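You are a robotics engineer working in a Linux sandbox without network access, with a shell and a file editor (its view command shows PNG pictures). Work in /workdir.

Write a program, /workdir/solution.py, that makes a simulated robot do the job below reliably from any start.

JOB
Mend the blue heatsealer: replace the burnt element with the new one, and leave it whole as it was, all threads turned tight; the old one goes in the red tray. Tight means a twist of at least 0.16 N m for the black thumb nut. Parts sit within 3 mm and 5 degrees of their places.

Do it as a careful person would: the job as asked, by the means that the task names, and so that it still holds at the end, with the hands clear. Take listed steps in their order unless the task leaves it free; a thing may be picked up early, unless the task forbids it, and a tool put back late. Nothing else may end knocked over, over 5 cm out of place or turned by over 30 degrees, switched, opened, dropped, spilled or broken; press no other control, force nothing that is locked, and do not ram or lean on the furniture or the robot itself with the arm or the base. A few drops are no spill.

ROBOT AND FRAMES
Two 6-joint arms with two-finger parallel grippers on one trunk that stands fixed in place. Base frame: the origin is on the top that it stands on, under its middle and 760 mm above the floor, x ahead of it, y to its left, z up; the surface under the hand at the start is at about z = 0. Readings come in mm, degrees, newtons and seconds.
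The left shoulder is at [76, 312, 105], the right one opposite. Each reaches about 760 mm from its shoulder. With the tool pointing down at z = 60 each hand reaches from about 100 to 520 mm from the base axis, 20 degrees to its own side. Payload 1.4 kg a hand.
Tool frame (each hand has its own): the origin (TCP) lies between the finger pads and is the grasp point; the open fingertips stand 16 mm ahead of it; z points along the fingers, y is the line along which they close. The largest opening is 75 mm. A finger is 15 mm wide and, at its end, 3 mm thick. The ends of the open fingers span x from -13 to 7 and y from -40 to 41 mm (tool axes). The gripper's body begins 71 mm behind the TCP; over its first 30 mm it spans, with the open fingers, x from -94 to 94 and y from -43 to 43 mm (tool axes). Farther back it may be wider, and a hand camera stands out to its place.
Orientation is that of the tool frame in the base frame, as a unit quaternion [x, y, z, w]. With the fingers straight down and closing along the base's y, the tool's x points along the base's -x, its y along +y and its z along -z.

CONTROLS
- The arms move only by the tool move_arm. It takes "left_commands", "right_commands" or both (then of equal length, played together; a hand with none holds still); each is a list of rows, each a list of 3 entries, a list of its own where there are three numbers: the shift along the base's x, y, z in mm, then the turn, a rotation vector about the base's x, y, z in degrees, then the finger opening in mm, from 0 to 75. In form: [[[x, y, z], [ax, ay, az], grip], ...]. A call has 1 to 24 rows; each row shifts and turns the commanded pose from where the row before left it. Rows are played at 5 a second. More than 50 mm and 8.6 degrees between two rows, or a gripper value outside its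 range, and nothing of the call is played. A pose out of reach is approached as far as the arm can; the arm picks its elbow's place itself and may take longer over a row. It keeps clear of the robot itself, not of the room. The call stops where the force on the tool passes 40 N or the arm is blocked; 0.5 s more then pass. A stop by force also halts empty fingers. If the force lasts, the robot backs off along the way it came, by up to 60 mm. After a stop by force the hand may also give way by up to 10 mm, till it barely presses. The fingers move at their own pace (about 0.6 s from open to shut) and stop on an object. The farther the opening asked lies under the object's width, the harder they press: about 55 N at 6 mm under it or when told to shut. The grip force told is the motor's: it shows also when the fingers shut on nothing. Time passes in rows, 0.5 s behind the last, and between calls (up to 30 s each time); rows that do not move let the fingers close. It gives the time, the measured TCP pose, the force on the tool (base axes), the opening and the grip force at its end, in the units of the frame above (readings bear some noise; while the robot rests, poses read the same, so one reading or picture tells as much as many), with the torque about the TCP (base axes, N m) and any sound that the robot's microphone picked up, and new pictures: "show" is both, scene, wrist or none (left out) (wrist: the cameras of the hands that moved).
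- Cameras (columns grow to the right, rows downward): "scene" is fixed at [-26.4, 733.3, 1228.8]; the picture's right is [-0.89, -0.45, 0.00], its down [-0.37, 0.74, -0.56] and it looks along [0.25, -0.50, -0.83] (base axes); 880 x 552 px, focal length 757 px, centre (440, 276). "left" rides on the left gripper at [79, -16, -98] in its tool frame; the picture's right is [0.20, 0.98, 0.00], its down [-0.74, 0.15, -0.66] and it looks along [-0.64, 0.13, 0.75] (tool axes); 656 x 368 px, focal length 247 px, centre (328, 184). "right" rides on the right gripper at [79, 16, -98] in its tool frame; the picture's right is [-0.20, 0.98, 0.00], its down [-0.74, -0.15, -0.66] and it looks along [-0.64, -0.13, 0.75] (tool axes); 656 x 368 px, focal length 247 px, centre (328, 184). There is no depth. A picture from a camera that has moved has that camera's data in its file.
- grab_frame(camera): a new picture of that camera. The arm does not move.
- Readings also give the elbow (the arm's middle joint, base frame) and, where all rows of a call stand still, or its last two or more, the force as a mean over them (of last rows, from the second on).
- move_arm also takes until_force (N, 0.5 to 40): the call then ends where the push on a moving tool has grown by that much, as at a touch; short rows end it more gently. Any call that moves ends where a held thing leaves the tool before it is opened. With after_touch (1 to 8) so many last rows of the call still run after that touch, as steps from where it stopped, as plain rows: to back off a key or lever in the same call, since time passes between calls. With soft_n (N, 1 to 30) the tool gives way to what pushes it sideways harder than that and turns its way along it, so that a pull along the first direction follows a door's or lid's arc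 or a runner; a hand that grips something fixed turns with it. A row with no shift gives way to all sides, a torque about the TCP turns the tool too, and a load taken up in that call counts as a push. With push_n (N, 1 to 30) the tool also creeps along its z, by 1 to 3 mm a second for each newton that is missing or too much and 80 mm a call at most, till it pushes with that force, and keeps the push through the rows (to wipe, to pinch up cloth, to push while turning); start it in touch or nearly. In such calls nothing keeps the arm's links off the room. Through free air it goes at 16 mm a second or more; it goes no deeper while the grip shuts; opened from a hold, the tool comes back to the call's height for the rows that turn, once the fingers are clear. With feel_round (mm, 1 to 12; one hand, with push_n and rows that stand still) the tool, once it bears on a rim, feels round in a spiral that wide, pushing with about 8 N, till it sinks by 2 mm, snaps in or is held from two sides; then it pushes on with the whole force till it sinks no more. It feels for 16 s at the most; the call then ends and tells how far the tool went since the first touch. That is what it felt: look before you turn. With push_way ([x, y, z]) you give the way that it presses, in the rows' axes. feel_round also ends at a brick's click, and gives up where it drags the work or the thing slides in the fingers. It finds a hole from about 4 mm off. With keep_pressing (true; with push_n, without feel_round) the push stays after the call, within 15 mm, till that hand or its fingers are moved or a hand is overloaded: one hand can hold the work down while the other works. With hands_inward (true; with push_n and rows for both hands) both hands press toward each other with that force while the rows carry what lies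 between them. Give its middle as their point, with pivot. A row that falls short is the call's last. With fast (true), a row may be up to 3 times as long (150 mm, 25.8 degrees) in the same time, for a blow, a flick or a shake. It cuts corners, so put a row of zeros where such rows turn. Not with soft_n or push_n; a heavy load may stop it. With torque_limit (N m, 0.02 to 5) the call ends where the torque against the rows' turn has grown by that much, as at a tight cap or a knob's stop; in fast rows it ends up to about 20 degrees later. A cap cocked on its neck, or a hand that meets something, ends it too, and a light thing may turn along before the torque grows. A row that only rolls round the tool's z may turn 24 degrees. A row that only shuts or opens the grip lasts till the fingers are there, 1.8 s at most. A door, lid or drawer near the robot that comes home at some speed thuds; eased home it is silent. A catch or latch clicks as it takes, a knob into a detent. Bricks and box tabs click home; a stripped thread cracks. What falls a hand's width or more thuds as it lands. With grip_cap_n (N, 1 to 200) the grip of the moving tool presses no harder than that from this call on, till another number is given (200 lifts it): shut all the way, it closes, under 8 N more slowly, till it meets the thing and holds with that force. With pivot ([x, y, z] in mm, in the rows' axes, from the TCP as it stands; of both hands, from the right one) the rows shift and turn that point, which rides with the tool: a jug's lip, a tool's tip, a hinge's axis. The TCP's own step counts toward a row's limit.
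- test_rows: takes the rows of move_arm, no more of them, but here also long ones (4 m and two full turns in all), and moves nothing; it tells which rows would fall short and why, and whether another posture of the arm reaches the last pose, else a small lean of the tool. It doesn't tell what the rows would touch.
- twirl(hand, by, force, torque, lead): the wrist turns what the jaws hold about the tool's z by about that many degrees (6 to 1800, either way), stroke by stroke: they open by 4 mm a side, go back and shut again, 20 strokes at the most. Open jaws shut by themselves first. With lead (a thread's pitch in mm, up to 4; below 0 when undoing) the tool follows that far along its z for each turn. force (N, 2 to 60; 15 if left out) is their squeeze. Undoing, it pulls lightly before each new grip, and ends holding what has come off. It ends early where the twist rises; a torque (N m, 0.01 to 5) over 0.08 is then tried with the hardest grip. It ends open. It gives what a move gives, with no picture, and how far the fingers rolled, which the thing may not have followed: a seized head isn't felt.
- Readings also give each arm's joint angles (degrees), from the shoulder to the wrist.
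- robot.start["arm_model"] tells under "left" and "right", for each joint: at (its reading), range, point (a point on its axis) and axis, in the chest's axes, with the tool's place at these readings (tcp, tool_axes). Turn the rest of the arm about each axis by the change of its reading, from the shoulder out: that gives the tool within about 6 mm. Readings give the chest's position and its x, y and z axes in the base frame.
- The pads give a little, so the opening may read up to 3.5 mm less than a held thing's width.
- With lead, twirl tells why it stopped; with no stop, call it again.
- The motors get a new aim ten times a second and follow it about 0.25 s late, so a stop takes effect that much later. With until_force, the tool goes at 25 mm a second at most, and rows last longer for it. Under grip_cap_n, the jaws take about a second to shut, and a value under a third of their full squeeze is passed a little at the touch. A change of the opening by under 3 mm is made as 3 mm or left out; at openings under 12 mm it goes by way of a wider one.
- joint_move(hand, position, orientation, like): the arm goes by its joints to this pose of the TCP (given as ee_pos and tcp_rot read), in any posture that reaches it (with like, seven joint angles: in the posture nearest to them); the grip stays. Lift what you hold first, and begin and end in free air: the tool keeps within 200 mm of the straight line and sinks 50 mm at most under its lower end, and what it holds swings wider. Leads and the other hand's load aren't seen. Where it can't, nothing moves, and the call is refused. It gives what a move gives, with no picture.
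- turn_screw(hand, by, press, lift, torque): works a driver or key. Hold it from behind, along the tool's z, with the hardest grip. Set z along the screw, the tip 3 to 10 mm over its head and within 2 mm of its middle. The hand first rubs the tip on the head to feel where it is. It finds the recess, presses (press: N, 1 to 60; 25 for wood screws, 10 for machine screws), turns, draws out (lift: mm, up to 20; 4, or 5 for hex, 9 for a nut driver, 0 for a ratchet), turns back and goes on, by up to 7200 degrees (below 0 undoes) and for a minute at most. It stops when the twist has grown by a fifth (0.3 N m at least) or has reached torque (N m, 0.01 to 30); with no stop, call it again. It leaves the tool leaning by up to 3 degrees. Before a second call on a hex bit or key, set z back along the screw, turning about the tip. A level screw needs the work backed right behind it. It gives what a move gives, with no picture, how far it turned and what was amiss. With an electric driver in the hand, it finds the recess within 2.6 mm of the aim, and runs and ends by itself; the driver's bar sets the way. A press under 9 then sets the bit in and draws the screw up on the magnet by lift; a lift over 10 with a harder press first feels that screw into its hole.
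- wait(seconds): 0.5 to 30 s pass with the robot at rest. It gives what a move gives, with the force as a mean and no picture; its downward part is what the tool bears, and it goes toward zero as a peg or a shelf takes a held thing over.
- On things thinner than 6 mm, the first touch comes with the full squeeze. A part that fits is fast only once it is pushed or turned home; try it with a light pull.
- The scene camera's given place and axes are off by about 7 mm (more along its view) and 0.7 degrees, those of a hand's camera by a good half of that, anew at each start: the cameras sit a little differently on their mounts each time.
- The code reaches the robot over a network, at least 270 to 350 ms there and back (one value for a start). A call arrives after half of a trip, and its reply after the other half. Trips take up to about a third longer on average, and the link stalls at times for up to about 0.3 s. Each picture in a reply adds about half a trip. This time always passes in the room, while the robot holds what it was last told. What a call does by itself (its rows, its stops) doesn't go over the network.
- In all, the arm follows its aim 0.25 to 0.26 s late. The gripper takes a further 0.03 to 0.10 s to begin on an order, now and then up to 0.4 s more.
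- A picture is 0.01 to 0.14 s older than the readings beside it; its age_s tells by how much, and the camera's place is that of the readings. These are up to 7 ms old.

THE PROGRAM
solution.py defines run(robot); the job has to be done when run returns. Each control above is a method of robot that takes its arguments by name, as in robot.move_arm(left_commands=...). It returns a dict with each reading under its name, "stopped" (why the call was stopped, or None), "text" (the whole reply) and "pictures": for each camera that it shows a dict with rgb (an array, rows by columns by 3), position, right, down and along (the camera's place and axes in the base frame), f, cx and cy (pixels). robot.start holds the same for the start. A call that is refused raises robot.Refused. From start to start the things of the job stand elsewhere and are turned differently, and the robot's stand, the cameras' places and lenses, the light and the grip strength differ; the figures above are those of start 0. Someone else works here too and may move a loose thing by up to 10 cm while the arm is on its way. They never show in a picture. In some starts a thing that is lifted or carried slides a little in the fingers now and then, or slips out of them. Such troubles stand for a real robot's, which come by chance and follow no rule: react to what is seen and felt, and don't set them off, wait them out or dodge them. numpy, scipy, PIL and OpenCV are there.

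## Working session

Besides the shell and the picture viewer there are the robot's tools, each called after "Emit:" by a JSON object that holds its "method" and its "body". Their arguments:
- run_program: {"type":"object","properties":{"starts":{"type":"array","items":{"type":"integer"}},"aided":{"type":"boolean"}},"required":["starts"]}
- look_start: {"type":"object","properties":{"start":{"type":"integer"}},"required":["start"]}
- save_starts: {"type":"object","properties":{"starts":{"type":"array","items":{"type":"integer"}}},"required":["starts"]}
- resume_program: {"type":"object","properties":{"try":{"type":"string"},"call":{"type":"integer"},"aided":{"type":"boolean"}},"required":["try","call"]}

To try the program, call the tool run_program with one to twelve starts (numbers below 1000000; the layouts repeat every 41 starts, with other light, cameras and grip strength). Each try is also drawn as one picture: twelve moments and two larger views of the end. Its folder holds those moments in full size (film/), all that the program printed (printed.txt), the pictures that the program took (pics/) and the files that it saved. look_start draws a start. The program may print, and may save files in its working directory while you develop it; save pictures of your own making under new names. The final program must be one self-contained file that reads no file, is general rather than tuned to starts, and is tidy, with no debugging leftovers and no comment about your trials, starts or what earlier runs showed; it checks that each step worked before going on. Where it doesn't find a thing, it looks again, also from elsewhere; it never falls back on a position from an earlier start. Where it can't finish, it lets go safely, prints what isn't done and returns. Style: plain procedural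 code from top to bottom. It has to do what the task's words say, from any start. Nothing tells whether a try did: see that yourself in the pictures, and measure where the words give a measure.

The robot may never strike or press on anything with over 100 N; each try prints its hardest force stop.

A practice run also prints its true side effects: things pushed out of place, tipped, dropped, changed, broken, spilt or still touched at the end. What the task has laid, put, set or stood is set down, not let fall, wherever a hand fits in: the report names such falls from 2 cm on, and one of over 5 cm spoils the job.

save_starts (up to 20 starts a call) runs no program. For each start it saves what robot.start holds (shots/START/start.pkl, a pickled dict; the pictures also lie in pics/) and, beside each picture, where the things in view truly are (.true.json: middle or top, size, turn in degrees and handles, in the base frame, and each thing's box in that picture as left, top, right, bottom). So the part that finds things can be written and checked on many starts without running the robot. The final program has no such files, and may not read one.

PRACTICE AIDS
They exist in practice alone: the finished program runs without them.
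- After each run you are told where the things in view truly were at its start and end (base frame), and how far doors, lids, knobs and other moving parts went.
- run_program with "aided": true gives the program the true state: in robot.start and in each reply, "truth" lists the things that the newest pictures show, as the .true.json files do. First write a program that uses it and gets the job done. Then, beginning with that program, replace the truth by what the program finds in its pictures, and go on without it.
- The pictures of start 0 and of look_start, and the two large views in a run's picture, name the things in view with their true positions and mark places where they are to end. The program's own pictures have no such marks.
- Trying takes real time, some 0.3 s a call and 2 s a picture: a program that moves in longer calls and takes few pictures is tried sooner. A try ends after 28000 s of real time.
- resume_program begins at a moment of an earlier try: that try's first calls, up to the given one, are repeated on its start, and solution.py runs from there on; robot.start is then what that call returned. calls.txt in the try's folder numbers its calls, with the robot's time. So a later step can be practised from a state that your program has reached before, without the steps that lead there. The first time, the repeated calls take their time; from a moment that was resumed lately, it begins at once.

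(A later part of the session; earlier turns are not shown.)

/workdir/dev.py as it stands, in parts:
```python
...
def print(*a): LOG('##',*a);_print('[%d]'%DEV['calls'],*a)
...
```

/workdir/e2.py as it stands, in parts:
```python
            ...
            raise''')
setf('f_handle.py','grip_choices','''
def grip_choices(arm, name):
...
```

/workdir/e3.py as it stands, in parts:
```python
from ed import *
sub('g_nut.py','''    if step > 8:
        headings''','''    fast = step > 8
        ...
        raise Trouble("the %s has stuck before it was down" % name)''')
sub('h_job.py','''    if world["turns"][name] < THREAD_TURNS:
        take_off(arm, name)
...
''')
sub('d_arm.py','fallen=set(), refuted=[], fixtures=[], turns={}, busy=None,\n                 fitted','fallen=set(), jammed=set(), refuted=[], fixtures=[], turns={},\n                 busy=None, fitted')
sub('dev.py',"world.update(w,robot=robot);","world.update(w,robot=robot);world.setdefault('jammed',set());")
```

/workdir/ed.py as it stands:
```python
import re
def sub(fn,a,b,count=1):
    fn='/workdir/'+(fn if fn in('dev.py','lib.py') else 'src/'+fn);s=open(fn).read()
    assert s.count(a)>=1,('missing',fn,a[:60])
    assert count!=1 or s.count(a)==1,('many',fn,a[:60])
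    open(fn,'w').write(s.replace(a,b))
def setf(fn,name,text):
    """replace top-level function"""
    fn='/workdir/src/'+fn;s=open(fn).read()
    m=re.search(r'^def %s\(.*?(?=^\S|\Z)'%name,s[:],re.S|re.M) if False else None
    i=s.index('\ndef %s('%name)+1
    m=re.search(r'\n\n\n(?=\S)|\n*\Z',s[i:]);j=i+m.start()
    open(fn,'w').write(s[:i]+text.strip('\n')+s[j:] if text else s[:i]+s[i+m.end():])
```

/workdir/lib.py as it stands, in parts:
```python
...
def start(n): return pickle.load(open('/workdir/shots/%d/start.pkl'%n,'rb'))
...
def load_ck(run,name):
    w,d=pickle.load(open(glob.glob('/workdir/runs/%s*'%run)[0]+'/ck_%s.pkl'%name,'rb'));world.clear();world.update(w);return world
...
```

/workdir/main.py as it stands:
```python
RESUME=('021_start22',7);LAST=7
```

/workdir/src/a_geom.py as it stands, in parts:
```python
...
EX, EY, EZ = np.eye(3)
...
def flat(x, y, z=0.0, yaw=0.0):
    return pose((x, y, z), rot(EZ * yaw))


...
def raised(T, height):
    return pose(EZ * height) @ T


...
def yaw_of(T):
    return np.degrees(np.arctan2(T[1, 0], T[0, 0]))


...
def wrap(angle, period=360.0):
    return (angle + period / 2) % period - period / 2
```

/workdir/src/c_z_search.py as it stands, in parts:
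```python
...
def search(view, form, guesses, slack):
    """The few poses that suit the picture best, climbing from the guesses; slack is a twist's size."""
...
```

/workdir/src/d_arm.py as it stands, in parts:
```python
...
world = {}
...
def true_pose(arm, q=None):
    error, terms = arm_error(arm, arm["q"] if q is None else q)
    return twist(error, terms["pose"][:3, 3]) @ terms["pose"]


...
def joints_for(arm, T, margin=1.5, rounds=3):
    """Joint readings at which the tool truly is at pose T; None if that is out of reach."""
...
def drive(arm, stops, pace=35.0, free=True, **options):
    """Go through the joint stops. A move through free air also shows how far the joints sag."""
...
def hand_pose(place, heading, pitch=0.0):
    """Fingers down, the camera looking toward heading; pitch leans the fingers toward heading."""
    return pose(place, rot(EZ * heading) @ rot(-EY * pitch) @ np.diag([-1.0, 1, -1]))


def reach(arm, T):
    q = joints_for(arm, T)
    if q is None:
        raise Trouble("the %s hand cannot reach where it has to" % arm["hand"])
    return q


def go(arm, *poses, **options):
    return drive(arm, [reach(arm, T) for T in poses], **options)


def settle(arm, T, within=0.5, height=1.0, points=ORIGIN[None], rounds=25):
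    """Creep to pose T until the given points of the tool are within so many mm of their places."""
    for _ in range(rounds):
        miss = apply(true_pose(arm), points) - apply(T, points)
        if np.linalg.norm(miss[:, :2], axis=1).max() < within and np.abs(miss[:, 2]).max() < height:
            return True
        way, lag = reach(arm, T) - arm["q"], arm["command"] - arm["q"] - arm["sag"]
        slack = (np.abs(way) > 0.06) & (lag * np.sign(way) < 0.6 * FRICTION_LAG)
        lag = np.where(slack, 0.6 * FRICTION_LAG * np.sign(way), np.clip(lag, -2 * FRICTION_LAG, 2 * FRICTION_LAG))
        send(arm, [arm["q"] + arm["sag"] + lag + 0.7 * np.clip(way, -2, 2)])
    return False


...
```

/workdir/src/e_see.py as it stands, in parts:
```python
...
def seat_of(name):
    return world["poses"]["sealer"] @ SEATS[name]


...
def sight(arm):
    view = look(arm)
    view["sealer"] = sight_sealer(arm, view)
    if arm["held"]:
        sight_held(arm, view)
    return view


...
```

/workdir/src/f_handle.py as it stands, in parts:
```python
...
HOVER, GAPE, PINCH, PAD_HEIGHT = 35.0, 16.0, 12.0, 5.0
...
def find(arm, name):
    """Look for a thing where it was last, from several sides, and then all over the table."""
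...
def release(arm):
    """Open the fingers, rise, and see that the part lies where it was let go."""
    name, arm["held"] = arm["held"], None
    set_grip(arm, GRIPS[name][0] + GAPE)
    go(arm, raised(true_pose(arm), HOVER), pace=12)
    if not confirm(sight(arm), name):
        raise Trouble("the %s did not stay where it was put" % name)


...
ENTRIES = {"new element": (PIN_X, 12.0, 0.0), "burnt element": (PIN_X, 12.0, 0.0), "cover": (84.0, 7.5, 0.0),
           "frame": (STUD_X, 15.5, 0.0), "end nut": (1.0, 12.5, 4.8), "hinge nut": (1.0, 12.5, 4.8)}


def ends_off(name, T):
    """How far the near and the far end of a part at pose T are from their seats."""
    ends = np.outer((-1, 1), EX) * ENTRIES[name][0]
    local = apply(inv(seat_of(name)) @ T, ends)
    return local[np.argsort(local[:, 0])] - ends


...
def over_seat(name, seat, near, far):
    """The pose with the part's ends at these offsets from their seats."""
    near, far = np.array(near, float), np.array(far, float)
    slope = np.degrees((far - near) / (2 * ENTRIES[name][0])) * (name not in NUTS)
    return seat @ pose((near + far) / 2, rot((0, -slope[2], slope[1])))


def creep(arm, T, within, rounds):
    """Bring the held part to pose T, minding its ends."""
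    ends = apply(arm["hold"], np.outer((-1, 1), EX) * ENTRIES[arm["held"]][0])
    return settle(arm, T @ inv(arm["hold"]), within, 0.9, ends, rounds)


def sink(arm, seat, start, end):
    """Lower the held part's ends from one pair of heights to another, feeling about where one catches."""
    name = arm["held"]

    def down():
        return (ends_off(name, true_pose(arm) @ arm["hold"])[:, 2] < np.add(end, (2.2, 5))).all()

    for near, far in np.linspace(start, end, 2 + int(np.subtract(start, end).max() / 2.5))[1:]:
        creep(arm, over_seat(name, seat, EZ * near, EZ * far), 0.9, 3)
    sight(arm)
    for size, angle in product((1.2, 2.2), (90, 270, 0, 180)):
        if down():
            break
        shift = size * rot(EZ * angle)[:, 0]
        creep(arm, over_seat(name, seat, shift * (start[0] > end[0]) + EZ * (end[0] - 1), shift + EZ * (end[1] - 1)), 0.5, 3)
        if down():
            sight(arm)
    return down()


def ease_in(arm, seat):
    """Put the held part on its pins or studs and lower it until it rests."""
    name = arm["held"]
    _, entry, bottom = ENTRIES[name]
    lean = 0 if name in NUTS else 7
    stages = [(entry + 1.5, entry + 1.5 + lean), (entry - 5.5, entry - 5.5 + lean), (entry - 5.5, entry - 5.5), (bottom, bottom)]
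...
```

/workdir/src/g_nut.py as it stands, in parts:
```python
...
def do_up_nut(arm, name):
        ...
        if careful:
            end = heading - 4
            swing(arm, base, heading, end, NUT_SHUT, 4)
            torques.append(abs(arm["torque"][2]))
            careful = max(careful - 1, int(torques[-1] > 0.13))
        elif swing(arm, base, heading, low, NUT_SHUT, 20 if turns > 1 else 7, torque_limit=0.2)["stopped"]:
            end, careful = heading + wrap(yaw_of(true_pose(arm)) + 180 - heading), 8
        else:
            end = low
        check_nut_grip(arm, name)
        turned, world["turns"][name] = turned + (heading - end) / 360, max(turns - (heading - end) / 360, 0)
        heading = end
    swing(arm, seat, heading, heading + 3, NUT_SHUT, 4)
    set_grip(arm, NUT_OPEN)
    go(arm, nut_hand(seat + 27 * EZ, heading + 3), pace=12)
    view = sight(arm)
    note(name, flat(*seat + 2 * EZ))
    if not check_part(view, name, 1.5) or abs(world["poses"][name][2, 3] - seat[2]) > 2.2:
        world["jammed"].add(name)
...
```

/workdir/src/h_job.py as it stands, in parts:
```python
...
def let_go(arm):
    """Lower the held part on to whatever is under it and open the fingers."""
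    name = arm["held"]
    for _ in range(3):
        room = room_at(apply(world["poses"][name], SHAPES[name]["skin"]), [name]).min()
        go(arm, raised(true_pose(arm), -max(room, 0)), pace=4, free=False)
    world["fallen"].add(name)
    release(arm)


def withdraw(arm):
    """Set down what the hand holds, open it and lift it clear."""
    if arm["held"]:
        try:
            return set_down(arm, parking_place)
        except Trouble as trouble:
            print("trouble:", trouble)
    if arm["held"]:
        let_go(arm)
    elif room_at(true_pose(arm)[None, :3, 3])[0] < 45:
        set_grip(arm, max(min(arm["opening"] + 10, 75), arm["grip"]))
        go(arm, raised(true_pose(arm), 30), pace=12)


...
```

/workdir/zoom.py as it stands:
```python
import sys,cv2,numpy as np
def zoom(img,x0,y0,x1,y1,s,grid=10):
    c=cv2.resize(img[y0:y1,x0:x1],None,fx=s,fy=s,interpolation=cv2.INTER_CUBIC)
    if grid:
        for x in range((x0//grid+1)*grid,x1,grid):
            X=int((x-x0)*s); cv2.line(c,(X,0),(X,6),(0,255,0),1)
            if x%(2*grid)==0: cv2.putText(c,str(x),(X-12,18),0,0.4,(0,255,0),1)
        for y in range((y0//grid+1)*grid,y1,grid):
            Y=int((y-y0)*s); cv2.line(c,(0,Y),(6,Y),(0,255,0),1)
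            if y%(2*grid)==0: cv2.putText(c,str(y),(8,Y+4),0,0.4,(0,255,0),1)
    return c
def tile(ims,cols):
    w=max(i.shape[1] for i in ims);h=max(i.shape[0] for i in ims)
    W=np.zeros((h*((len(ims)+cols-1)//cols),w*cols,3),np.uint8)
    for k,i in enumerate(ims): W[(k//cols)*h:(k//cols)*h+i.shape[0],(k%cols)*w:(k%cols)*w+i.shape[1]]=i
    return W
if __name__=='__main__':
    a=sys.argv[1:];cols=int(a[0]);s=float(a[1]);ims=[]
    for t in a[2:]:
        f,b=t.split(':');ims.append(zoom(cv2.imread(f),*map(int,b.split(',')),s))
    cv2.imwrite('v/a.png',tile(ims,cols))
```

```bash
cd /workdir && cat > t18.py <<'E'
from lib import *
for run in ('021_start1','021_start4','021_start6','021_start9','021_start18','021_start22'):
    load_ck(run,6);arm=world['arms']['right']
    if run=='021_start1': print(arm['range'].T)
    for nm,T in (('seat',seat_of('new element')),('rest',world['poses']['new element']),('cover',world['poses']['cover']),('frame',world['poses']['frame'])):
        T=T@flat(0,0,0,180*(abs(wrap(yaw_of(T)-90))>90))
        print(run,nm,*[(p,[None if q is None else q[[3,4]].round().astype(int).tolist() for q in (joints_for(arm,raised(T,up)@hand_pose((-45,0,18.3),0,p),-30) for up in(0,35))]) for p in (10,20,30)])
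E
python t18.py; grep -h "grip new element\|grip cover\|grip frame\|grip burnt" runs/021_*/log.txt | awk '{print $3,$4,$5,$6,$7,$8}' | sed 's/ at.*//' | sort | uniq -c
```

```text
[[-148.  -88.    2.  -88.    2. -118.]
 [ 173.  118.  175.   88.  178.  118.]]
021_start1 seat (10, [[68, 81], [76, 81]]) (20, [[59, 73], [67, 73]]) (30, [[50, 65], [58, 64]])
021_start1 rest (10, [[55, 81], [64, 81]]) (20, [[54, 71], [64, 71]]) (30, [[55, 60], [64, 60]])
021_start1 cover (10, [[49, 83], [57, 83]]) (20, [[38, 77], [46, 77]]) (30, [[27, 71], [35, 71]])
021_start1 frame (10, [[50, 85], [57, 85]]) (20, [[37, 81], [44, 81]]) (30, [[23, 77], [31, 77]])
021_start4 seat (10, [[80, 81], None]) (20, [[63, 74], [72, 74]]) (30, [[49, 66], [57, 66]])
021_start4 rest (10, [[44, 81], [53, 81]]) (20, [[38, 73], [47, 73]]) (30, [[32, 64], [41, 64]])
021_start4 cover (10, [[55, 83], [63, 83]]) (20, [[40, 78], [48, 78]]) (30, [[26, 72], [33, 72]])
021_start4 frame (10, [[59, 85], [67, 85]]) (20, [[41, 81], [49, 81]]) (30, [[25, 77], [32, 77]])
021_start6 seat (10, [[68, 81], [76, 81]]) (20, [[57, 73], [65, 73]]) (30, [[46, 65], [54, 65]])
021_start6 rest (10, [[50, 80], [59, 80]]) (20, [[46, 72], [55, 72]]) (30, [[44, 62], [53, 62]])
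021_start6 cover (10, [[49, 83], [57, 83]]) (20, [[37, 78], [44, 78]]) (30, [[24, 72], [32, 72]])
021_start6 frame (10, [[52, 85], [59, 85]]) (20, [[37, 82], [44, 82]]) (30, [[22, 78], [30, 78]])
021_start9 seat (10, [[61, 82], [69, 82]]) (20, [[55, 73], [63, 73]]) (30, [[49, 63], [56, 63]])
021_start9 rest (10, [[58, 80], [67, 80]]) (20, [[60, 70], [69, 70]]) (30, [[64, 61], [73, 61]])
021_start9 cover (10, [[43, 84], [51, 84]]) (20, [[34, 77], [42, 77]]) (30, [[25, 69], [34, 69]])
021_start9 frame (10, [[42, 86], [50, 86]]) (20, [[31, 82], [40, 82]]) (30, [[19, 77], [28, 77]])
021_start18 seat (10, [[68, 81], [76, 81]]) (20, [[59, 73], [67, 73]]) (30, [[50, 65], [58, 64]])
021_start18 rest (10, [[55, 81], [64, 81]]) (20, [[54, 71], [64, 71]]) (30, [[55, 60], [64, 60]])
021_start18 cover (10, [[49, 83], [57, 83]]) (20, [[38, 77], [46, 77]]) (30, [[27, 71], [35, 71]])
021_start18 frame (10, [[50, 85], [57, 85]]) (20, [[37, 81], [44, 81]]) (30, [[23, 77], [31, 77]])
021_start22 seat (10, [[77, 83], [87, 83]]) (20, [[63, 76], [71, 76]]) (30, [[50, 69], [57, 69]])
021_start22 rest (10, [[49, 83], [58, 83]]) (20, [[43, 76], [52, 76]]) (30, [[37, 67], [46, 67]])
021_start22 cover (10, [[57, 85], [65, 85]]) (20, [[43, 80], [50, 80]]) (30, [[28, 75], [35, 75]])
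021_start22 frame (10, [[62, 87], [69, 87]]) (20, [[44, 84], [52, 84]]) (30, [[28, 81], [35, 81]])
     12 burnt element x -45 pitch 20
     24 cover x -45 pitch 20
     23 frame x -50 pitch 20
     24 new element x -45 pitch 20
      1 new element x 0 pitch 16
```

```bash
cd /workdir && python - <<'E'
import re,glob
for r in sorted(glob.glob('runs/021_*')):
    L=open(r+'/log.txt').read().split('\n')
    cur=None
    for l in L:
        if '===== screw' in l: cur=[];name=l.split('screw the ')[1]
        if cur is None: continue
        m=re.search(r'swing (-?\d+)>(-?\d+) shut \[(.*?)\] F \[(.*?)\] M (\S+)',l)
        if m: cur.append('%s>%s(%s):%s'%(m[1],m[2],m[3].split()[-1],m[5]))
        elif '<' in l and 'stop' in l.lower(): cur.append('STOP')
        elif 'swing' in l and 'open' in l: cur.append('|')
        if 'is tight' in l:
            s=' '.join(cur);i=s.find('STOP')
            print(r[9:],name[:5],len([c for c in cur if c=='|']),s[max(0,i-48):]);cur=None
E
```

```text
start1 end n 14 :0.01 | 122>-58(0.2):0.04 | 122>-58(0.6):0.11 | STOP 122>-58(163.8):-0.07 106>102(1.8):0.18 102>98(2.2):0.26 98>94(2.4):0.22 94>90(2.8):0.26 90>86(2.9):0.32 86>82(3.):0.37 82>85(0.):0.01
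start1 hinge 20 3):0.02 | 48>-72(0.2):0.03 | 48>-72(0.2):0.05 | STOP 48>-72(26.):-0.05 -46>-50(1.1):0.05 -50>-54(1.1):0.04 -54>-58(1.6):0.02 -58>-62(1.3):0.03 -62>-66(1.2):0.07 -66>-70(1.3):0.06 | 48>44(1.4):0.03 44>40(1.):0.06 40>-72(1.2):0.06 | 48>-72(1.4):0.03 | 48>-72(1.3):0.06 | 48>-72(1.3):0.06 | 48>-72(1.4):0.02 | 48>-72(1.2):0.03 | 48>-72(1.3):0.03 | 48>-72(1.):0.07 | 48>-72(1.):0.05 | 48>-72(1.2):0.03 | 48>-72(1.1):0.07 | 48>-72(1.1):0.06 | 48>-72(1.2):0.06 | 48>-72(1.1):0.04 | STOP 48>-72(78.3):-0.09 6>2(2.2):0.16 2>-2(2.7):0.23 -2>-6(3.1):0.22 -6>-10(3.1):0.24 -10>-14(3.6):0.34 -14>-18(3.5):0.38 -18>-15(0.5):-0.01
start10 end n 16 :0.02 | 103>-47(0.5):0.08 | 103>-47(0.2):0.04 | STOP 103>-47(71.):-0.01 24>20(2.):0.16 20>16(2.3):0.20 16>12(2.6):0.31 12>8(2.7):0.36 8>4(2.9):0.34 4>7(-0.):-0.06
start10 hinge 22 2):0.01 | 45>-65(0.7):0.04 | 45>-65(0.4):0.07 | STOP 45>-65(11.3):-0.07 -54>-58(2.3):0.16 -58>-62(2.5):0.27 | 45>41(2.4):0.24 41>37(2.8):0.31 37>33(2.9):0.37 33>29(2.8):0.29 29>25(3.1):0.31 25>21(3.4):0.39 21>24(0.3):-0.05
start18 end n 14 :0.03 | 122>-58(0.3):0.01 | 122>-58(0.7):0.09 | STOP 122>-58(164.7):-0.05 106>102(1.9):0.20 102>98(2.1):0.29 98>94(2.6):0.24 94>90(2.8):0.32 90>86(3.1):0.36 86>82(3.2):0.37 82>85(-0.2):0.26
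start18 hinge 22 .4):0.06 | 44>-66(0.2):0.08 | 44>-66(1.):0.17 | STOP 44>-66(106.3):-0.18 41>37(2.5):0.21 37>33(2.6):0.25 33>29(3.):0.30 29>25(3.1):0.30 25>21(3.6):0.37 21>17(3.8):0.43 17>20(0.6):0.07
start2 end n 15 :0.01 | 113>-47(0.4):0.04 | 113>-47(0.3):0.04 | STOP 113>-47(59.1):-0.03 12>8(1.9):0.19 8>4(2.5):0.22 4>-0(2.5):0.31 -0>-4(2.9):0.34 -4>-8(2.9):0.36 -8>-5(-0.5):0.29
start2 hinge 20 4):0.05 | 48>-72(0.4):0.04 | 48>-72(0.6):0.08 | STOP 48>-72(102.3):-0.02 30>26(2.1):0.19 26>22(2.4):0.27 22>18(2.9):0.32 18>14(2.8):0.32 14>10(3.3):0.35 10>6(3.4):0.43 6>9(0.4):0.01
start22 end n 15 0.07 | 122>-38(-0.1):0.07 | 122>-38(0.3):0.03 | STOP 122>-38(47.1):-0.09 9>5(2.1):0.23 5>1(2.6):0.19 1>-3(2.6):0.26 -3>-7(2.6):0.30 -7>-11(3.2):0.32 -11>-15(3.4):0.41 -15>-12(0.2):0.08
start22 hinge 20 1):0.02 | 51>-69(0.1):0.06 | 51>-69(0.8):0.12 | STOP 51>-69(97.4):-0.03 28>24(2.3):0.21 24>20(3.):0.29 20>16(3.1):0.35 16>12(3.4):0.35 12>15(0.4):-0.03
start3 end n 15 :0.04 | 112>-48(0.2):0.04 | 112>-48(0.2):0.01 | STOP 112>-48(57.5):-0.04 10>6(2.1):0.16 6>2(2.4):0.28 2>-2(2.7):0.28 -2>-6(3.):0.31 -6>-10(3.3):0.38 -10>-7(0.1):-0.04
start3 hinge 21 STOP | | 46>-64(0.6):0.04 | 46>-64(0.5):0.02 | 46>-64(0.7):0.02 | 46>-64(0.7):0.05 | 46>-64(0.5):0.04 | 46>-64(0.7):0.03 | 46>-64(0.5):0.05 | 46>-64(0.4):0.06 | 46>-64(0.4):0.01 | 46>-64(0.7):0.06 | 46>-64(0.5):0.05 | 46>-64(0.4):0.04 | 46>-64(0.7):0.07 | 46>-64(0.6):0.07 | 46>-64(0.5):0.01 | 46>-64(0.8):0.01 | 46>-64(0.7):0.05 | 46>-64(0.5):0.02 | 46>-64(0.5):0.04 | STOP 46>-64(13.4):-0.07 -51>-55(2.6):0.18 -55>-59(2.9):0.34 -59>-63(3.):0.34 -63>-60(-0.3):0.13
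start4 end n 15 :0.08 | 118>-42(0.4):0.04 | 118>-42(0.2):0.03 | STOP 118>-42(44.6):-0.07 2>-2(2.1):0.18 -2>-6(2.4):0.25 -6>-10(2.3):0.32 -10>-14(2.6):0.28 -14>-18(2.8):0.34 -18>-22(3.):0.39 -22>-19(-0.):-0.11
start4 hinge 20 .1):0.05 | 54>-66(0.4):0.06 | 54>-66(0.):0.04 | STOP 54>-66(94.8):-0.07 29>25(2.):0.16 25>21(2.1):0.28 21>17(2.8):0.28 17>13(2.9):0.24 13>9(3.1):0.32 9>5(3.3):0.37 5>8(0.3):0.00
start5 end n 29 0.5):0.01 | 73>-7(0.1):0.04 | 73>-7(0.8):0.07 | STOP 73>-7(56.5):-0.06 49>45(2.2):0.16 45>41(2.4):0.30 41>37(2.9):0.33 37>33(3.1):0.32 33>29(3.3):0.36 29>25(3.5):0.36 25>28(0.5):0.02
start5 hinge 20 4):0.03 | 55>-65(0.3):0.06 | 55>-65(0.6):0.11 | STOP 55>-65(95.8):-0.06 31>27(2.2):0.17 27>23(2.3):0.24 23>19(2.8):0.29 19>15(3.1):0.34 15>11(3.1):0.37 11>14(-0.4):0.22
start6 end n 14 :0.03 | 128>-52(0.2):0.04 | 128>-52(0.6):0.10 | STOP 128>-52(159.9):-0.07 108>104(2.):0.29 104>100(2.3):0.31 100>96(2.7):0.26 96>92(2.7):0.39 92>88(3.):0.34 88>91(-0.4):0.26
start6 hinge 20 ):-0.01 | 52>-68(0.3):0.08 | 52>-68(0.5):0.11 | STOP 52>-68(97.2):-0.01 30>26(2.4):0.20 26>22(2.6):0.28 22>18(3.):0.29 18>14(3.1):0.31 14>10(3.6):0.42 10>13(0.5):-0.01
start9 end n 14 :0.01 | 111>-69(0.4):0.07 | 111>-69(0.7):0.09 | STOP 111>-69(160.1):-0.06 91>87(1.8):0.20 87>83(2.):0.20 83>79(2.3):0.33 79>75(2.7):0.26 75>71(3.):0.36 71>67(3.2):0.43 67>70(0.2):0.03
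start9 hinge 20 1):0.06 | 51>-69(0.5):0.05 | 51>-69(0.5):0.06 | STOP 51>-69(88.):-0.09 19>15(2.1):0.22 15>11(2.4):0.27 11>7(3.):0.32 7>3(3.2):0.33 3>-1(3.5):0.36 -1>2(0.4):-0.03
```

```bash
cd /workdir && python - <<'E'
from ed import *
setf('f_handle.py','sink','''
def sink(arm, seat, start, end):
    """Lower the held part's ends from one pair of heights to another. Where one catches, lift it and try beside."""
    name, drift = arm["held"], np.zeros(3)
    entering = 0 if start[0] > end[0] else 1

    def off():
        return ends_off(name, true_pose(arm) @ arm["hold"])

    def target(heights):
        return over_seat(name, seat, aim * (entering == 0) + EZ * heights[0], aim + EZ * heights[1])

    for count, shift in enumerate(TRIALS):
        aim = np.append(shift, 0) - drift
        if count:
            creep(arm, target(np.add(start, 0.5)), 0.5, 10)
        for heights in np.linspace(start, end, 2 + int(np.subtract(start, end).max() / 2.5))[1:]:
            creep(arm, target(heights), 0.9, 3)
        sight(arm)
        if (off()[:, 2] < np.add(end, (2.2, 5))).all():
            return True
        landed = off() - ends_off(name, target(end))
        drift = (drift + np.clip(landed[entering], -1.5, 1.5) * (1, 1, 0)) / 2
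    return False
''')
sub('f_handle.py','''"hinge nut": (1.0, 12.5, 4.8)}
''','''"hinge nut": (1.0, 12.5, 4.8)}
TRIALS = ((0, 0), (0, 0), (0, 0.9), (0, -0.9), (1, 0), (-1, 0), (0, 1.8), (0, -1.8))
''')
sub('f_handle.py','''    for _ in range(3):
        go(arm, over_seat''','''    for _ in range(2):
        go(arm, over_seat''')
sub('f_handle.py','''    go(arm, raised(true_pose(arm), HOVER), pace=12)
    if not confirm''','''    rise(arm, HOVER)
    if not confirm''')
sub('h_job.py','''        go(arm, raised(true_pose(arm), 30), pace=12)''','''        rise(arm, 30)''')
sub('d_arm.py','''def reach(arm, T):
    q = joints_for(arm, T)''','''def reach(arm, T, margin=1.5):
    q = joints_for(arm, T, margin)''')
sub('d_arm.py','''def settle(''','''def rise(arm, height):
    """Lift the hand, which leans a little if the wrist comes to its stop."""
    drive(arm, [reach(arm, raised(true_pose(arm), height), -20)], pace=12, free=False)


def settle(''')
sub('g_nut.py','''        else:
            end = low
''','''        else:
            end, careful = low, 8 * int(abs(arm["torque"][2]) > 0.15)
''')
E
echo "RESUME=None;LAST=99" > main.py; sh build.sh; python -c "import solution"
```

```text
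(no output)
```

Emit:
{"method": "run_program", "body": {"starts": [0,7,16,22,29,31,32,33,36,27,11,14], "aided": true}}

```text
start 0: the program ran to its end; ended at 1189 s after 625 calls; force stops 0; side effects: none; picture: runs/024_start0/film.png
truly, at the start (base frame, mm): element middle [260.0, -130.0, 18.0], turned -90.0 degrees; brown element cover middle [400.0, 38.0, 65.0], turned -90.0 degrees; clamp frame middle [400.0, 38.0, 68.0], turned -90.0 degrees; black thumb nut middle [400.0, 152.0, 73.0], turned -90.0 degrees; black thumb nut middle [400.0, -76.0, 73.0], turned -90.0 degrees; burnt element middle [400.0, 38.0, 64.0], turned -90.0 degrees; scrap tray top [440.0, -270.0, 4.0], turned 0.0 degrees; red tray middle [440.0, -270.0, 11.0], turned 0.0 degrees; blue heatsealer middle [394.0, 154.0, 167.0], turned -90.0 degrees; filled white mailer middle [427.0, 841.0, 23.0], turned 90.0 degrees
truly, at the end (base frame, mm): element middle [401.0, 38.0, 64.0], turned -90.0 degrees; brown element cover middle [400.0, 38.0, 65.0], turned -90.0 degrees; clamp frame middle [400.0, 38.0, 68.0], turned -90.0 degrees; black thumb nut middle [400.0, 152.0, 73.0], turned -62.0 degrees; black thumb nut middle [400.0, -76.0, 73.0], turned -130.0 degrees; burnt element middle [438.0, -270.0, 8.0], turned 180.0 degrees; scrap tray top [438.0, -270.0, 4.0], turned 0.0 degrees; red tray middle [438.0, -270.0, 11.0], turned 0.0 degrees; filled white mailer middle [427.0, 841.0, 23.0], turned 90.0 degrees; blue heatsealer middle [394.0, 153.0, 167.0], turned -90.0 degrees
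[234] trouble: the place for the burnt element keeps changing
[517] the end nut is tight at a reading of 0.37 N m
[623] the hinge nut is tight at a reading of 0.37 N m
[625] ALL DONE

start 7: the program ran to its end; ended at 1096 s after 585 calls; force stops 0; side effects: none; picture: runs/024_start7/film.png
truly, at the start (base frame, mm): element middle [260.0, -130.0, 18.0], turned -90.0 degrees; brown element cover middle [400.0, 38.0, 65.0], turned -90.0 degrees; clamp frame middle [400.0, 38.0, 68.0], turned -90.0 degrees; black thumb nut middle [400.0, 152.0, 73.0], turned -90.0 degrees; black thumb nut middle [400.0, -76.0, 73.0], turned -90.0 degrees; burnt element middle [400.0, 38.0, 64.0], turned -90.0 degrees; scrap tray top [440.0, -270.0, 4.0], turned 0.0 degrees; red tray middle [440.0, -270.0, 11.0], turned 0.0 degrees; blue heatsealer middle [394.0, 154.0, 167.0], turned -90.0 degrees; leaflet middle [642.0, 30.0, 133.0], turned -94.0 degrees; filled white mailer middle [427.0, 841.0, 23.0], turned 90.0 degrees
truly, at the end (base frame, mm): element middle [401.0, 38.0, 64.0], turned -90.0 degrees; brown element cover middle [401.0, 39.0, 65.0], turned -90.0 degrees; clamp frame middle [401.0, 38.0, 68.0], turned -90.0 degrees; black thumb nut middle [400.0, 152.0, 73.0], turned -144.0 degrees; black thumb nut middle [400.0, -76.0, 73.0], turned -129.0 degrees; burnt element middle [440.0, -272.0, 8.0], turned -180.0 degrees; scrap tray top [440.0, -270.0, 4.0], turned 0.0 degrees; red tray middle [440.0, -270.0, 11.0], turned 0.0 degrees; filled white mailer middle [427.0, 841.0, 23.0], turned 90.0 degrees; blue heatsealer middle [394.0, 153.0, 167.0], turned -90.0 degrees
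[448] the end nut is tight at a reading of 0.34 N m
[584] the hinge nut is tight at a reading of 0.35 N m
[585] ALL DONE

start 16: the program ran to its end; ended at 1058 s after 573 calls; force stops 0; side effects: none; picture: runs/024_start16/film.png
truly, at the start (base frame, mm): element middle [210.0, -130.0, 18.0], turned -90.0 degrees; brown element cover middle [350.0, 38.0, 65.0], turned -90.0 degrees; clamp frame middle [350.0, 38.0, 68.0], turned -90.0 degrees; black thumb nut middle [350.0, 152.0, 73.0], turned -90.0 degrees; black thumb nut middle [350.0, -76.0, 73.0], turned -90.0 degrees; burnt element middle [350.0, 38.0, 64.0], turned -90.0 degrees; scrap tray top [390.0, -270.0, 4.0], turned 0.0 degrees; blue heatsealer middle [344.0, 154.0, 167.0], turned -90.0 degrees; red tray middle [390.0, -270.0, 11.0], turned 0.0 degrees; leaflet middle [620.0, 21.0, 133.0], turned -105.0 degrees; bead basin middle [726.0, 406.0, 36.0], turned -84.0 degrees; bag of mixed beads middle [726.0, 406.0, 20.0], turned 90.0 degrees; bag of mixed beads middle [737.0, 424.0, 55.0], turned 140.0 degrees
truly, at the end (base frame, mm): element middle [350.0, 39.0, 64.0], turned -90.0 degrees; brown element cover middle [350.0, 38.0, 65.0], turned -90.0 degrees; clamp frame middle [350.0, 39.0, 68.0], turned -90.0 degrees; black thumb nut middle [350.0, 152.0, 73.0], turned -67.0 degrees; burnt element middle [389.0, -271.0, 8.0], turned -180.0 degrees; scrap tray top [390.0, -271.0, 4.0], turned 0.0 degrees; red tray middle [390.0, -271.0, 11.0], turned 0.0 degrees; filled white mailer middle [377.0, 841.0, 23.0], turned 90.0 degrees; blue heatsealer middle [344.0, 154.0, 167.0], turned -90.0 degrees
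[441] the end nut is tight at a reading of 0.39 N m
[571] the hinge nut is tight at a reading of 0.39 N m
[573] ALL DONE

start 22: the program ran to its end; ended at 833 s after 431 calls; force stops 0; side effects: none; picture: runs/024_start22/film.png
truly, at the start (base frame, mm): element middle [210.0, -80.0, 18.0], turned -90.0 degrees; brown element cover middle [350.0, 88.0, 65.0], turned -90.0 degrees; clamp frame middle [350.0, 88.0, 68.0], turned -90.0 degrees; black thumb nut middle [350.0, 202.0, 73.0], turned -90.0 degrees; black thumb nut middle [350.0, -26.0, 73.0], turned -90.0 degrees; burnt element middle [350.0, 88.0, 64.0], turned -90.0 degrees; scrap tray top [390.0, -220.0, 4.0], turned 0.0 degrees; red tray middle [390.0, -220.0, 11.0], turned 0.0 degrees; blue heatsealer middle [344.0, 204.0, 167.0], turned -90.0 degrees; bead basin middle [726.0, 456.0, 36.0], turned -84.0 degrees; bag of mixed beads middle [726.0, 456.0, 20.0], turned 90.0 degrees; leaflet middle [681.0, 31.0, 133.0], turned -89.0 degrees; bag of mixed beads middle [737.0, 474.0, 55.0], turned 140.0 degrees
truly, at the end (base frame, mm): element middle [351.0, 87.0, 64.0], turned -90.0 degrees; brown element cover middle [351.0, 88.0, 65.0], turned -90.0 degrees; clamp frame middle [350.0, 87.0, 68.0], turned -90.0 degrees; black thumb nut middle [273.0, 325.0, 8.0], turned -82.0 degrees; black thumb nut middle [350.0, -26.0, 73.0], turned -125.0 degrees; burnt element middle [388.0, -220.0, 8.0], turned 180.0 degrees; scrap tray top [390.0, -220.0, 4.0], turned 0.0 degrees; blue heatsealer middle [344.0, 203.0, 167.0], turned -90.0 degrees; red tray middle [390.0, -220.0, 11.0], turned 0.0 degrees
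[428] the end nut is tight at a reading of 0.36 N m
[431] trouble: the left hand cannot get at the hinge nut
[431] trouble: the left hand cannot get at the hinge nut
[431] trouble: the left hand cannot get at the hinge nut
[431] trouble: the left hand cannot get at the hinge nut
[431] trouble: the left hand cannot get at the hinge nut
[431] trouble: the left hand cannot get at the hinge nut
[431] trouble: the left hand cannot get at the hinge nut
[431] trouble: the left hand cannot get at the hinge nut
[431] NOT DONE 10

start 29: the program ran to its end; ended at 1035 s after 544 calls; force stops 0; side effects: none; picture: runs/024_start29/film.png
truly, at the start (base frame, mm): element middle [210.0, -80.0, 18.0], turned -90.0 degrees; brown element cover middle [350.0, 88.0, 65.0], turned -90.0 degrees; clamp frame middle [350.0, 88.0, 68.0], turned -90.0 degrees; black thumb nut middle [350.0, 202.0, 73.0], turned -90.0 degrees; black thumb nut middle [350.0, -26.0, 73.0], turned -90.0 degrees; burnt element middle [350.0, 88.0, 64.0], turned -90.0 degrees; scrap tray top [390.0, -220.0, 4.0], turned 0.0 degrees; red tray middle [390.0, -220.0, 11.0], turned 0.0 degrees; blue heatsealer middle [344.0, 204.0, 167.0], turned -90.0 degrees; leaflet middle [664.0, 61.0, 133.0], turned -92.0 degrees; bead basin middle [726.0, 456.0, 36.0], turned -84.0 degrees; bag of mixed beads middle [726.0, 456.0, 20.0], turned 90.0 degrees; bag of mixed beads middle [737.0, 474.0, 55.0], turned 140.0 degrees
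truly, at the end (base frame, mm): element middle [351.0, 88.0, 64.0], turned -90.0 degrees; brown element cover middle [351.0, 88.0, 65.0], turned -90.0 degrees; clamp frame middle [350.0, 87.0, 68.0], turned -90.0 degrees; black thumb nut middle [350.0, 202.0, 73.0], turned -82.0 degrees; black thumb nut middle [350.0, -26.0, 73.0], turned -53.0 degrees; burnt element middle [392.0, -221.0, 8.0], turned -180.0 degrees; scrap tray top [390.0, -221.0, 4.0], turned 0.0 degrees; red tray middle [390.0, -221.0, 11.0], turned 0.0 degrees; blue heatsealer middle [344.0, 204.0, 167.0], turned -90.0 degrees; filled white mailer middle [377.0, 891.0, 23.0], turned 90.0 degrees
[438] the end nut is tight at a reading of 0.36 N m
[542] the hinge nut is tight at a reading of 0.36 N m
[544] ALL DONE

start 31: the program ran to its end; ended at 1145 s after 590 calls; force stops 0; side effects: none; picture: runs/024_start31/film.png
truly, at the start (base frame, mm): element middle [260.0, -130.0, 18.0], turned -90.0 degrees; brown element cover middle [400.0, 38.0, 65.0], turned -90.0 degrees; clamp frame middle [400.0, 38.0, 68.0], turned -90.0 degrees; black thumb nut middle [400.0, 152.0, 73.0], turned -90.0 degrees; black thumb nut middle [400.0, -76.0, 73.0], turned -90.0 degrees; burnt element middle [400.0, 38.0, 64.0], turned -90.0 degrees; scrap tray top [440.0, -270.0, 4.0], turned 0.0 degrees; red tray middle [440.0, -270.0, 11.0], turned 0.0 degrees; blue heatsealer middle [394.0, 154.0, 167.0], turned -90.0 degrees; leaflet middle [670.0, 18.0, 133.0], turned -82.0 degrees; filled white mailer middle [427.0, 841.0, 23.0], turned 90.0 degrees
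truly, at the end (base frame, mm): element middle [400.0, 37.0, 64.0], turned -90.0 degrees; brown element cover middle [400.0, 38.0, 65.0], turned -90.0 degrees; clamp frame middle [399.0, 37.0, 68.0], turned -90.0 degrees; black thumb nut middle [400.0, 152.0, 73.0], turned -66.0 degrees; black thumb nut middle [400.0, -76.0, 73.0], turned -39.0 degrees; burnt element middle [443.0, -270.0, 8.0], turned 180.0 degrees; scrap tray top [440.0, -270.0, 4.0], turned 0.0 degrees; red tray middle [440.0, -270.0, 11.0], turned 0.0 degrees; filled white mailer middle [427.0, 841.0, 23.0], turned 90.0 degrees; blue heatsealer middle [394.0, 154.0, 167.0], turned -90.0 degrees
[478] the end nut is tight at a reading of 0.34 N m
[589] the hinge nut is tight at a reading of 0.40 N m
[590] ALL DONE

start 32: the program ran to its end; ended at 1118 s after 601 calls; force stops 0; side effects: none; picture: runs/024_start32/film.png
truly, at the start (base frame, mm): element middle [260.0, -130.0, 18.0], turned -90.0 degrees; brown element cover middle [400.0, 38.0, 65.0], turned -90.0 degrees; clamp frame middle [400.0, 38.0, 68.0], turned -90.0 degrees; black thumb nut middle [400.0, 152.0, 73.0], turned -90.0 degrees; black thumb nut middle [400.0, -76.0, 73.0], turned -90.0 degrees; burnt element middle [400.0, 38.0, 64.0], turned -90.0 degrees; scrap tray top [440.0, -270.0, 4.0], turned 0.0 degrees; red tray middle [440.0, -270.0, 11.0], turned 0.0 degrees; blue heatsealer middle [394.0, 154.0, 167.0], turned -90.0 degrees; leaflet middle [621.0, 32.0, 133.0], turned -93.0 degrees; filled white mailer middle [427.0, 841.0, 23.0], turned 90.0 degrees
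truly, at the end (base frame, mm): element middle [401.0, 39.0, 64.0], turned -90.0 degrees; brown element cover middle [401.0, 37.0, 65.0], turned -90.0 degrees; clamp frame middle [401.0, 38.0, 68.0], turned -90.0 degrees; black thumb nut middle [400.0, 152.0, 73.0], turned -132.0 degrees; black thumb nut middle [400.0, -76.0, 73.0], turned -41.0 degrees; burnt element middle [440.0, -272.0, 8.0], turned 180.0 degrees; scrap tray top [440.0, -273.0, 4.0], turned 1.0 degrees; red tray middle [440.0, -273.0, 11.0], turned 1.0 degrees; filled white mailer middle [427.0, 841.0, 23.0], turned 90.0 degrees; blue heatsealer middle [394.0, 153.0, 167.0], turned -90.0 degrees
[152] trouble: the hinge nut slipped out of the fingers
[480] the end nut is tight at a reading of 0.39 N m
[599] the hinge nut is tight at a reading of 0.34 N m
[601] ALL DONE

start 33: the program ran to its end; ended at 1119 s after 627 calls; force stops 0; side effects: none; picture: runs/024_start33/film.png
truly, at the start (base frame, mm): element middle [210.0, -130.0, 18.0], turned -90.0 degrees; brown element cover middle [350.0, 38.0, 65.0], turned -90.0 degrees; clamp frame middle [350.0, 38.0, 68.0], turned -90.0 degrees; black thumb nut middle [350.0, 152.0, 73.0], turned -90.0 degrees; black thumb nut middle [350.0, -76.0, 73.0], turned -90.0 degrees; burnt element middle [350.0, 38.0, 64.0], turned -90.0 degrees; scrap tray top [390.0, -270.0, 4.0], turned 0.0 degrees; blue heatsealer middle [344.0, 154.0, 167.0], turned -90.0 degrees; red tray middle [390.0, -270.0, 11.0], turned 0.0 degrees; leaflet middle [679.0, 0.0, 133.0], turned -104.0 degrees; bead basin middle [726.0, 406.0, 36.0], turned -84.0 degrees; bag of mixed beads middle [726.0, 406.0, 20.0], turned 90.0 degrees; bag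 of mixed beads middle [737.0, 424.0, 55.0], turned 140.0 degrees
truly, at the end (base frame, mm): element middle [351.0, 38.0, 64.0], turned -90.0 degrees; brown element cover middle [351.0, 38.0, 65.0], turned -90.0 degrees; clamp frame middle [350.0, 37.0, 68.0], turned -90.0 degrees; black thumb nut middle [350.0, 152.0, 73.0], turned -81.0 degrees; black thumb nut middle [350.0, -76.0, 73.0], turned -57.0 degrees; burnt element middle [390.0, -269.0, 8.0], turned -180.0 degrees; scrap tray top [390.0, -270.0, 4.0], turned 0.0 degrees; red tray middle [390.0, -270.0, 11.0], turned 0.0 degrees; filled white mailer middle [377.0, 841.0, 23.0], turned 90.0 degrees; blue heatsealer middle [344.0, 153.0, 167.0], turned -90.0 degrees
[519] the end nut is tight at a reading of 0.34 N m
[625] the hinge nut is tight at a reading of 0.36 N m
[627] ALL DONE

start 36: the program ran to its end; ended at 1066 s after 537 calls; force stops 0; side effects: none; picture: runs/024_start36/film.png
truly, at the start (base frame, mm): element middle [210.0, -180.0, 18.0], turned -90.0 degrees; brown element cover middle [350.0, -12.0, 65.0], turned -90.0 degrees; clamp frame middle [350.0, -12.0, 68.0], turned -90.0 degrees; black thumb nut middle [350.0, 102.0, 73.0], turned -90.0 degrees; black thumb nut middle [350.0, -126.0, 73.0], turned -90.0 degrees; burnt element middle [350.0, -12.0, 64.0], turned -90.0 degrees; scrap tray top [390.0, -320.0, 4.0], turned 0.0 degrees; red tray middle [390.0, -320.0, 11.0], turned 0.0 degrees; blue heatsealer middle [344.0, 104.0, 167.0], turned -90.0 degrees; leaflet middle [577.0, -35.0, 133.0], turned -96.0 degrees; bead basin middle [726.0, 356.0, 36.0], turned -84.0 degrees; bag of mixed beads middle [726.0, 356.0, 20.0], turned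 90.0 degrees; bag of mixed beads middle [737.0, 374.0, 55.0], turned 140.0 degrees
truly, at the end (base frame, mm): element middle [350.0, -13.0, 64.0], turned -90.0 degrees; brown element cover middle [350.0, -12.0, 65.0], turned -90.0 degrees; clamp frame middle [349.0, -12.0, 68.0], turned -90.0 degrees; black thumb nut middle [350.0, 102.0, 73.0], turned -129.0 degrees; black thumb nut middle [350.0, -126.0, 73.0], turned -39.0 degrees; burnt element middle [389.0, -320.0, 8.0], turned 180.0 degrees; scrap tray top [390.0, -320.0, 4.0], turned 0.0 degrees; red tray middle [390.0, -320.0, 11.0], turned 0.0 degrees
[145] trouble: the place for the hinge nut keeps changing
[430] the end nut is tight at a reading of 0.38 N m
[535] the hinge nut is tight at a reading of 0.35 N m
[537] ALL DONE

start 27: the program ran to its end; ended at 1075 s after 541 calls; force stops 0; side effects: none; picture: runs/024_start27/film.png
truly, at the start (base frame, mm): element middle [210.0, -180.0, 18.0], turned -90.0 degrees; brown element cover middle [350.0, -12.0, 65.0], turned -90.0 degrees; clamp frame middle [350.0, -12.0, 68.0], turned -90.0 degrees; black thumb nut middle [350.0, 102.0, 73.0], turned -90.0 degrees; black thumb nut middle [350.0, -126.0, 73.0], turned -90.0 degrees; burnt element middle [350.0, -12.0, 64.0], turned -90.0 degrees; scrap tray top [390.0, -320.0, 4.0], turned 0.0 degrees; red tray middle [390.0, -320.0, 11.0], turned 0.0 degrees; blue heatsealer middle [344.0, 104.0, 167.0], turned -90.0 degrees; leaflet middle [672.0, -44.0, 133.0], turned -91.0 degrees; bead basin middle [726.0, 356.0, 36.0], turned -84.0 degrees; bag of mixed beads middle [726.0, 356.0, 20.0], turned 90.0 degrees; bag of mixed beads middle [737.0, 374.0, 55.0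], turned 140.0 degrees
truly, at the end (base frame, mm): element middle [350.0, -12.0, 64.0], turned -90.0 degrees; brown element cover middle [350.0, -11.0, 65.0], turned -90.0 degrees; clamp frame middle [350.0, -12.0, 68.0], turned -90.0 degrees; black thumb nut middle [350.0, 102.0, 73.0], turned -63.0 degrees; black thumb nut middle [350.0, -126.0, 73.0], turned -40.0 degrees; burnt element middle [391.0, -321.0, 8.0], turned 180.0 degrees; scrap tray top [390.0, -320.0, 4.0], turned 0.0 degrees; red tray middle [390.0, -320.0, 11.0], turned 0.0 degrees; filled white mailer middle [377.0, 791.0, 23.0], turned 90.0 degrees
[442] the end nut is tight at a reading of 0.38 N m
[539] the hinge nut is tight at a reading of 0.37 N m
[541] ALL DONE

start 11: the program ran to its end; ended at 1195 s after 667 calls; force stops 0; side effects: none; picture: runs/024_start11/film.png
truly, at the start (base frame, mm): element middle [260.0, -130.0, 18.0], turned -90.0 degrees; brown element cover middle [400.0, 38.0, 65.0], turned -90.0 degrees; clamp frame middle [400.0, 38.0, 68.0], turned -90.0 degrees; black thumb nut middle [400.0, 152.0, 73.0], turned -90.0 degrees; black thumb nut middle [400.0, -76.0, 73.0], turned -90.0 degrees; burnt element middle [400.0, 38.0, 64.0], turned -90.0 degrees; scrap tray top [440.0, -270.0, 4.0], turned 0.0 degrees; red tray middle [440.0, -270.0, 11.0], turned 0.0 degrees; blue heatsealer middle [394.0, 154.0, 167.0], turned -90.0 degrees; leaflet middle [684.0, 20.0, 133.0], turned -77.0 degrees; filled white mailer middle [427.0, 841.0, 23.0], turned 90.0 degrees
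truly, at the end (base frame, mm): element middle [400.0, 38.0, 64.0], turned -90.0 degrees; brown element cover middle [400.0, 38.0, 65.0], turned -90.0 degrees; clamp frame middle [400.0, 37.0, 68.0], turned -90.0 degrees; black thumb nut middle [400.0, 152.0, 73.0], turned -64.0 degrees; black thumb nut middle [400.0, -76.0, 73.0], turned -38.0 degrees; burnt element middle [438.0, -270.0, 8.0], turned 180.0 degrees; scrap tray top [440.0, -270.0, 4.0], turned 0.0 degrees; red tray middle [440.0, -270.0, 11.0], turned 0.0 degrees; filled white mailer middle [427.0, 841.0, 23.0], turned 90.0 degrees; blue heatsealer middle [394.0, 153.0, 167.0], turned -90.0 degrees
[563] the end nut is tight at a reading of 0.34 N m
[665] the hinge nut is tight at a reading of 0.34 N m
[667] ALL DONE

start 14: the program ran to its end; ended at 1275 s after 730 calls; force stops 0; side effects: none; picture: runs/024_start14/film.png
truly, at the start (base frame, mm): element middle [260.0, -130.0, 18.0], turned -90.0 degrees; brown element cover middle [400.0, 38.0, 65.0], turned -90.0 degrees; clamp frame middle [400.0, 38.0, 68.0], turned -90.0 degrees; black thumb nut middle [400.0, 152.0, 73.0], turned -90.0 degrees; black thumb nut middle [400.0, -76.0, 73.0], turned -90.0 degrees; burnt element middle [400.0, 38.0, 64.0], turned -90.0 degrees; scrap tray top [440.0, -270.0, 4.0], turned 0.0 degrees; red tray middle [440.0, -270.0, 11.0], turned 0.0 degrees; blue heatsealer middle [394.0, 154.0, 167.0], turned -90.0 degrees; leaflet middle [710.0, -30.0, 133.0], turned -91.0 degrees; filled white mailer middle [427.0, 841.0, 23.0], turned 90.0 degrees
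truly, at the end (base frame, mm): element middle [400.0, 38.0, 64.0], turned -90.0 degrees; brown element cover middle [400.0, 38.0, 65.0], turned -90.0 degrees; clamp frame middle [400.0, 38.0, 68.0], turned -90.0 degrees; black thumb nut middle [400.0, 152.0, 73.0], turned 167.0 degrees; black thumb nut middle [400.0, -76.0, 73.0], turned -144.0 degrees; burnt element middle [442.0, -273.0, 8.0], turned 180.0 degrees; scrap tray top [441.0, -272.0, 4.0], turned 0.0 degrees; red tray middle [441.0, -272.0, 11.0], turned 0.0 degrees; filled white mailer middle [427.0, 841.0, 23.0], turned 90.0 degrees; blue heatsealer middle [394.0, 153.0, 167.0], turned -90.0 degrees
[627] the end nut is tight at a reading of 0.39 N m
[728] the hinge nut is tight at a reading of 0.40 N m
[730] ALL DONE
```

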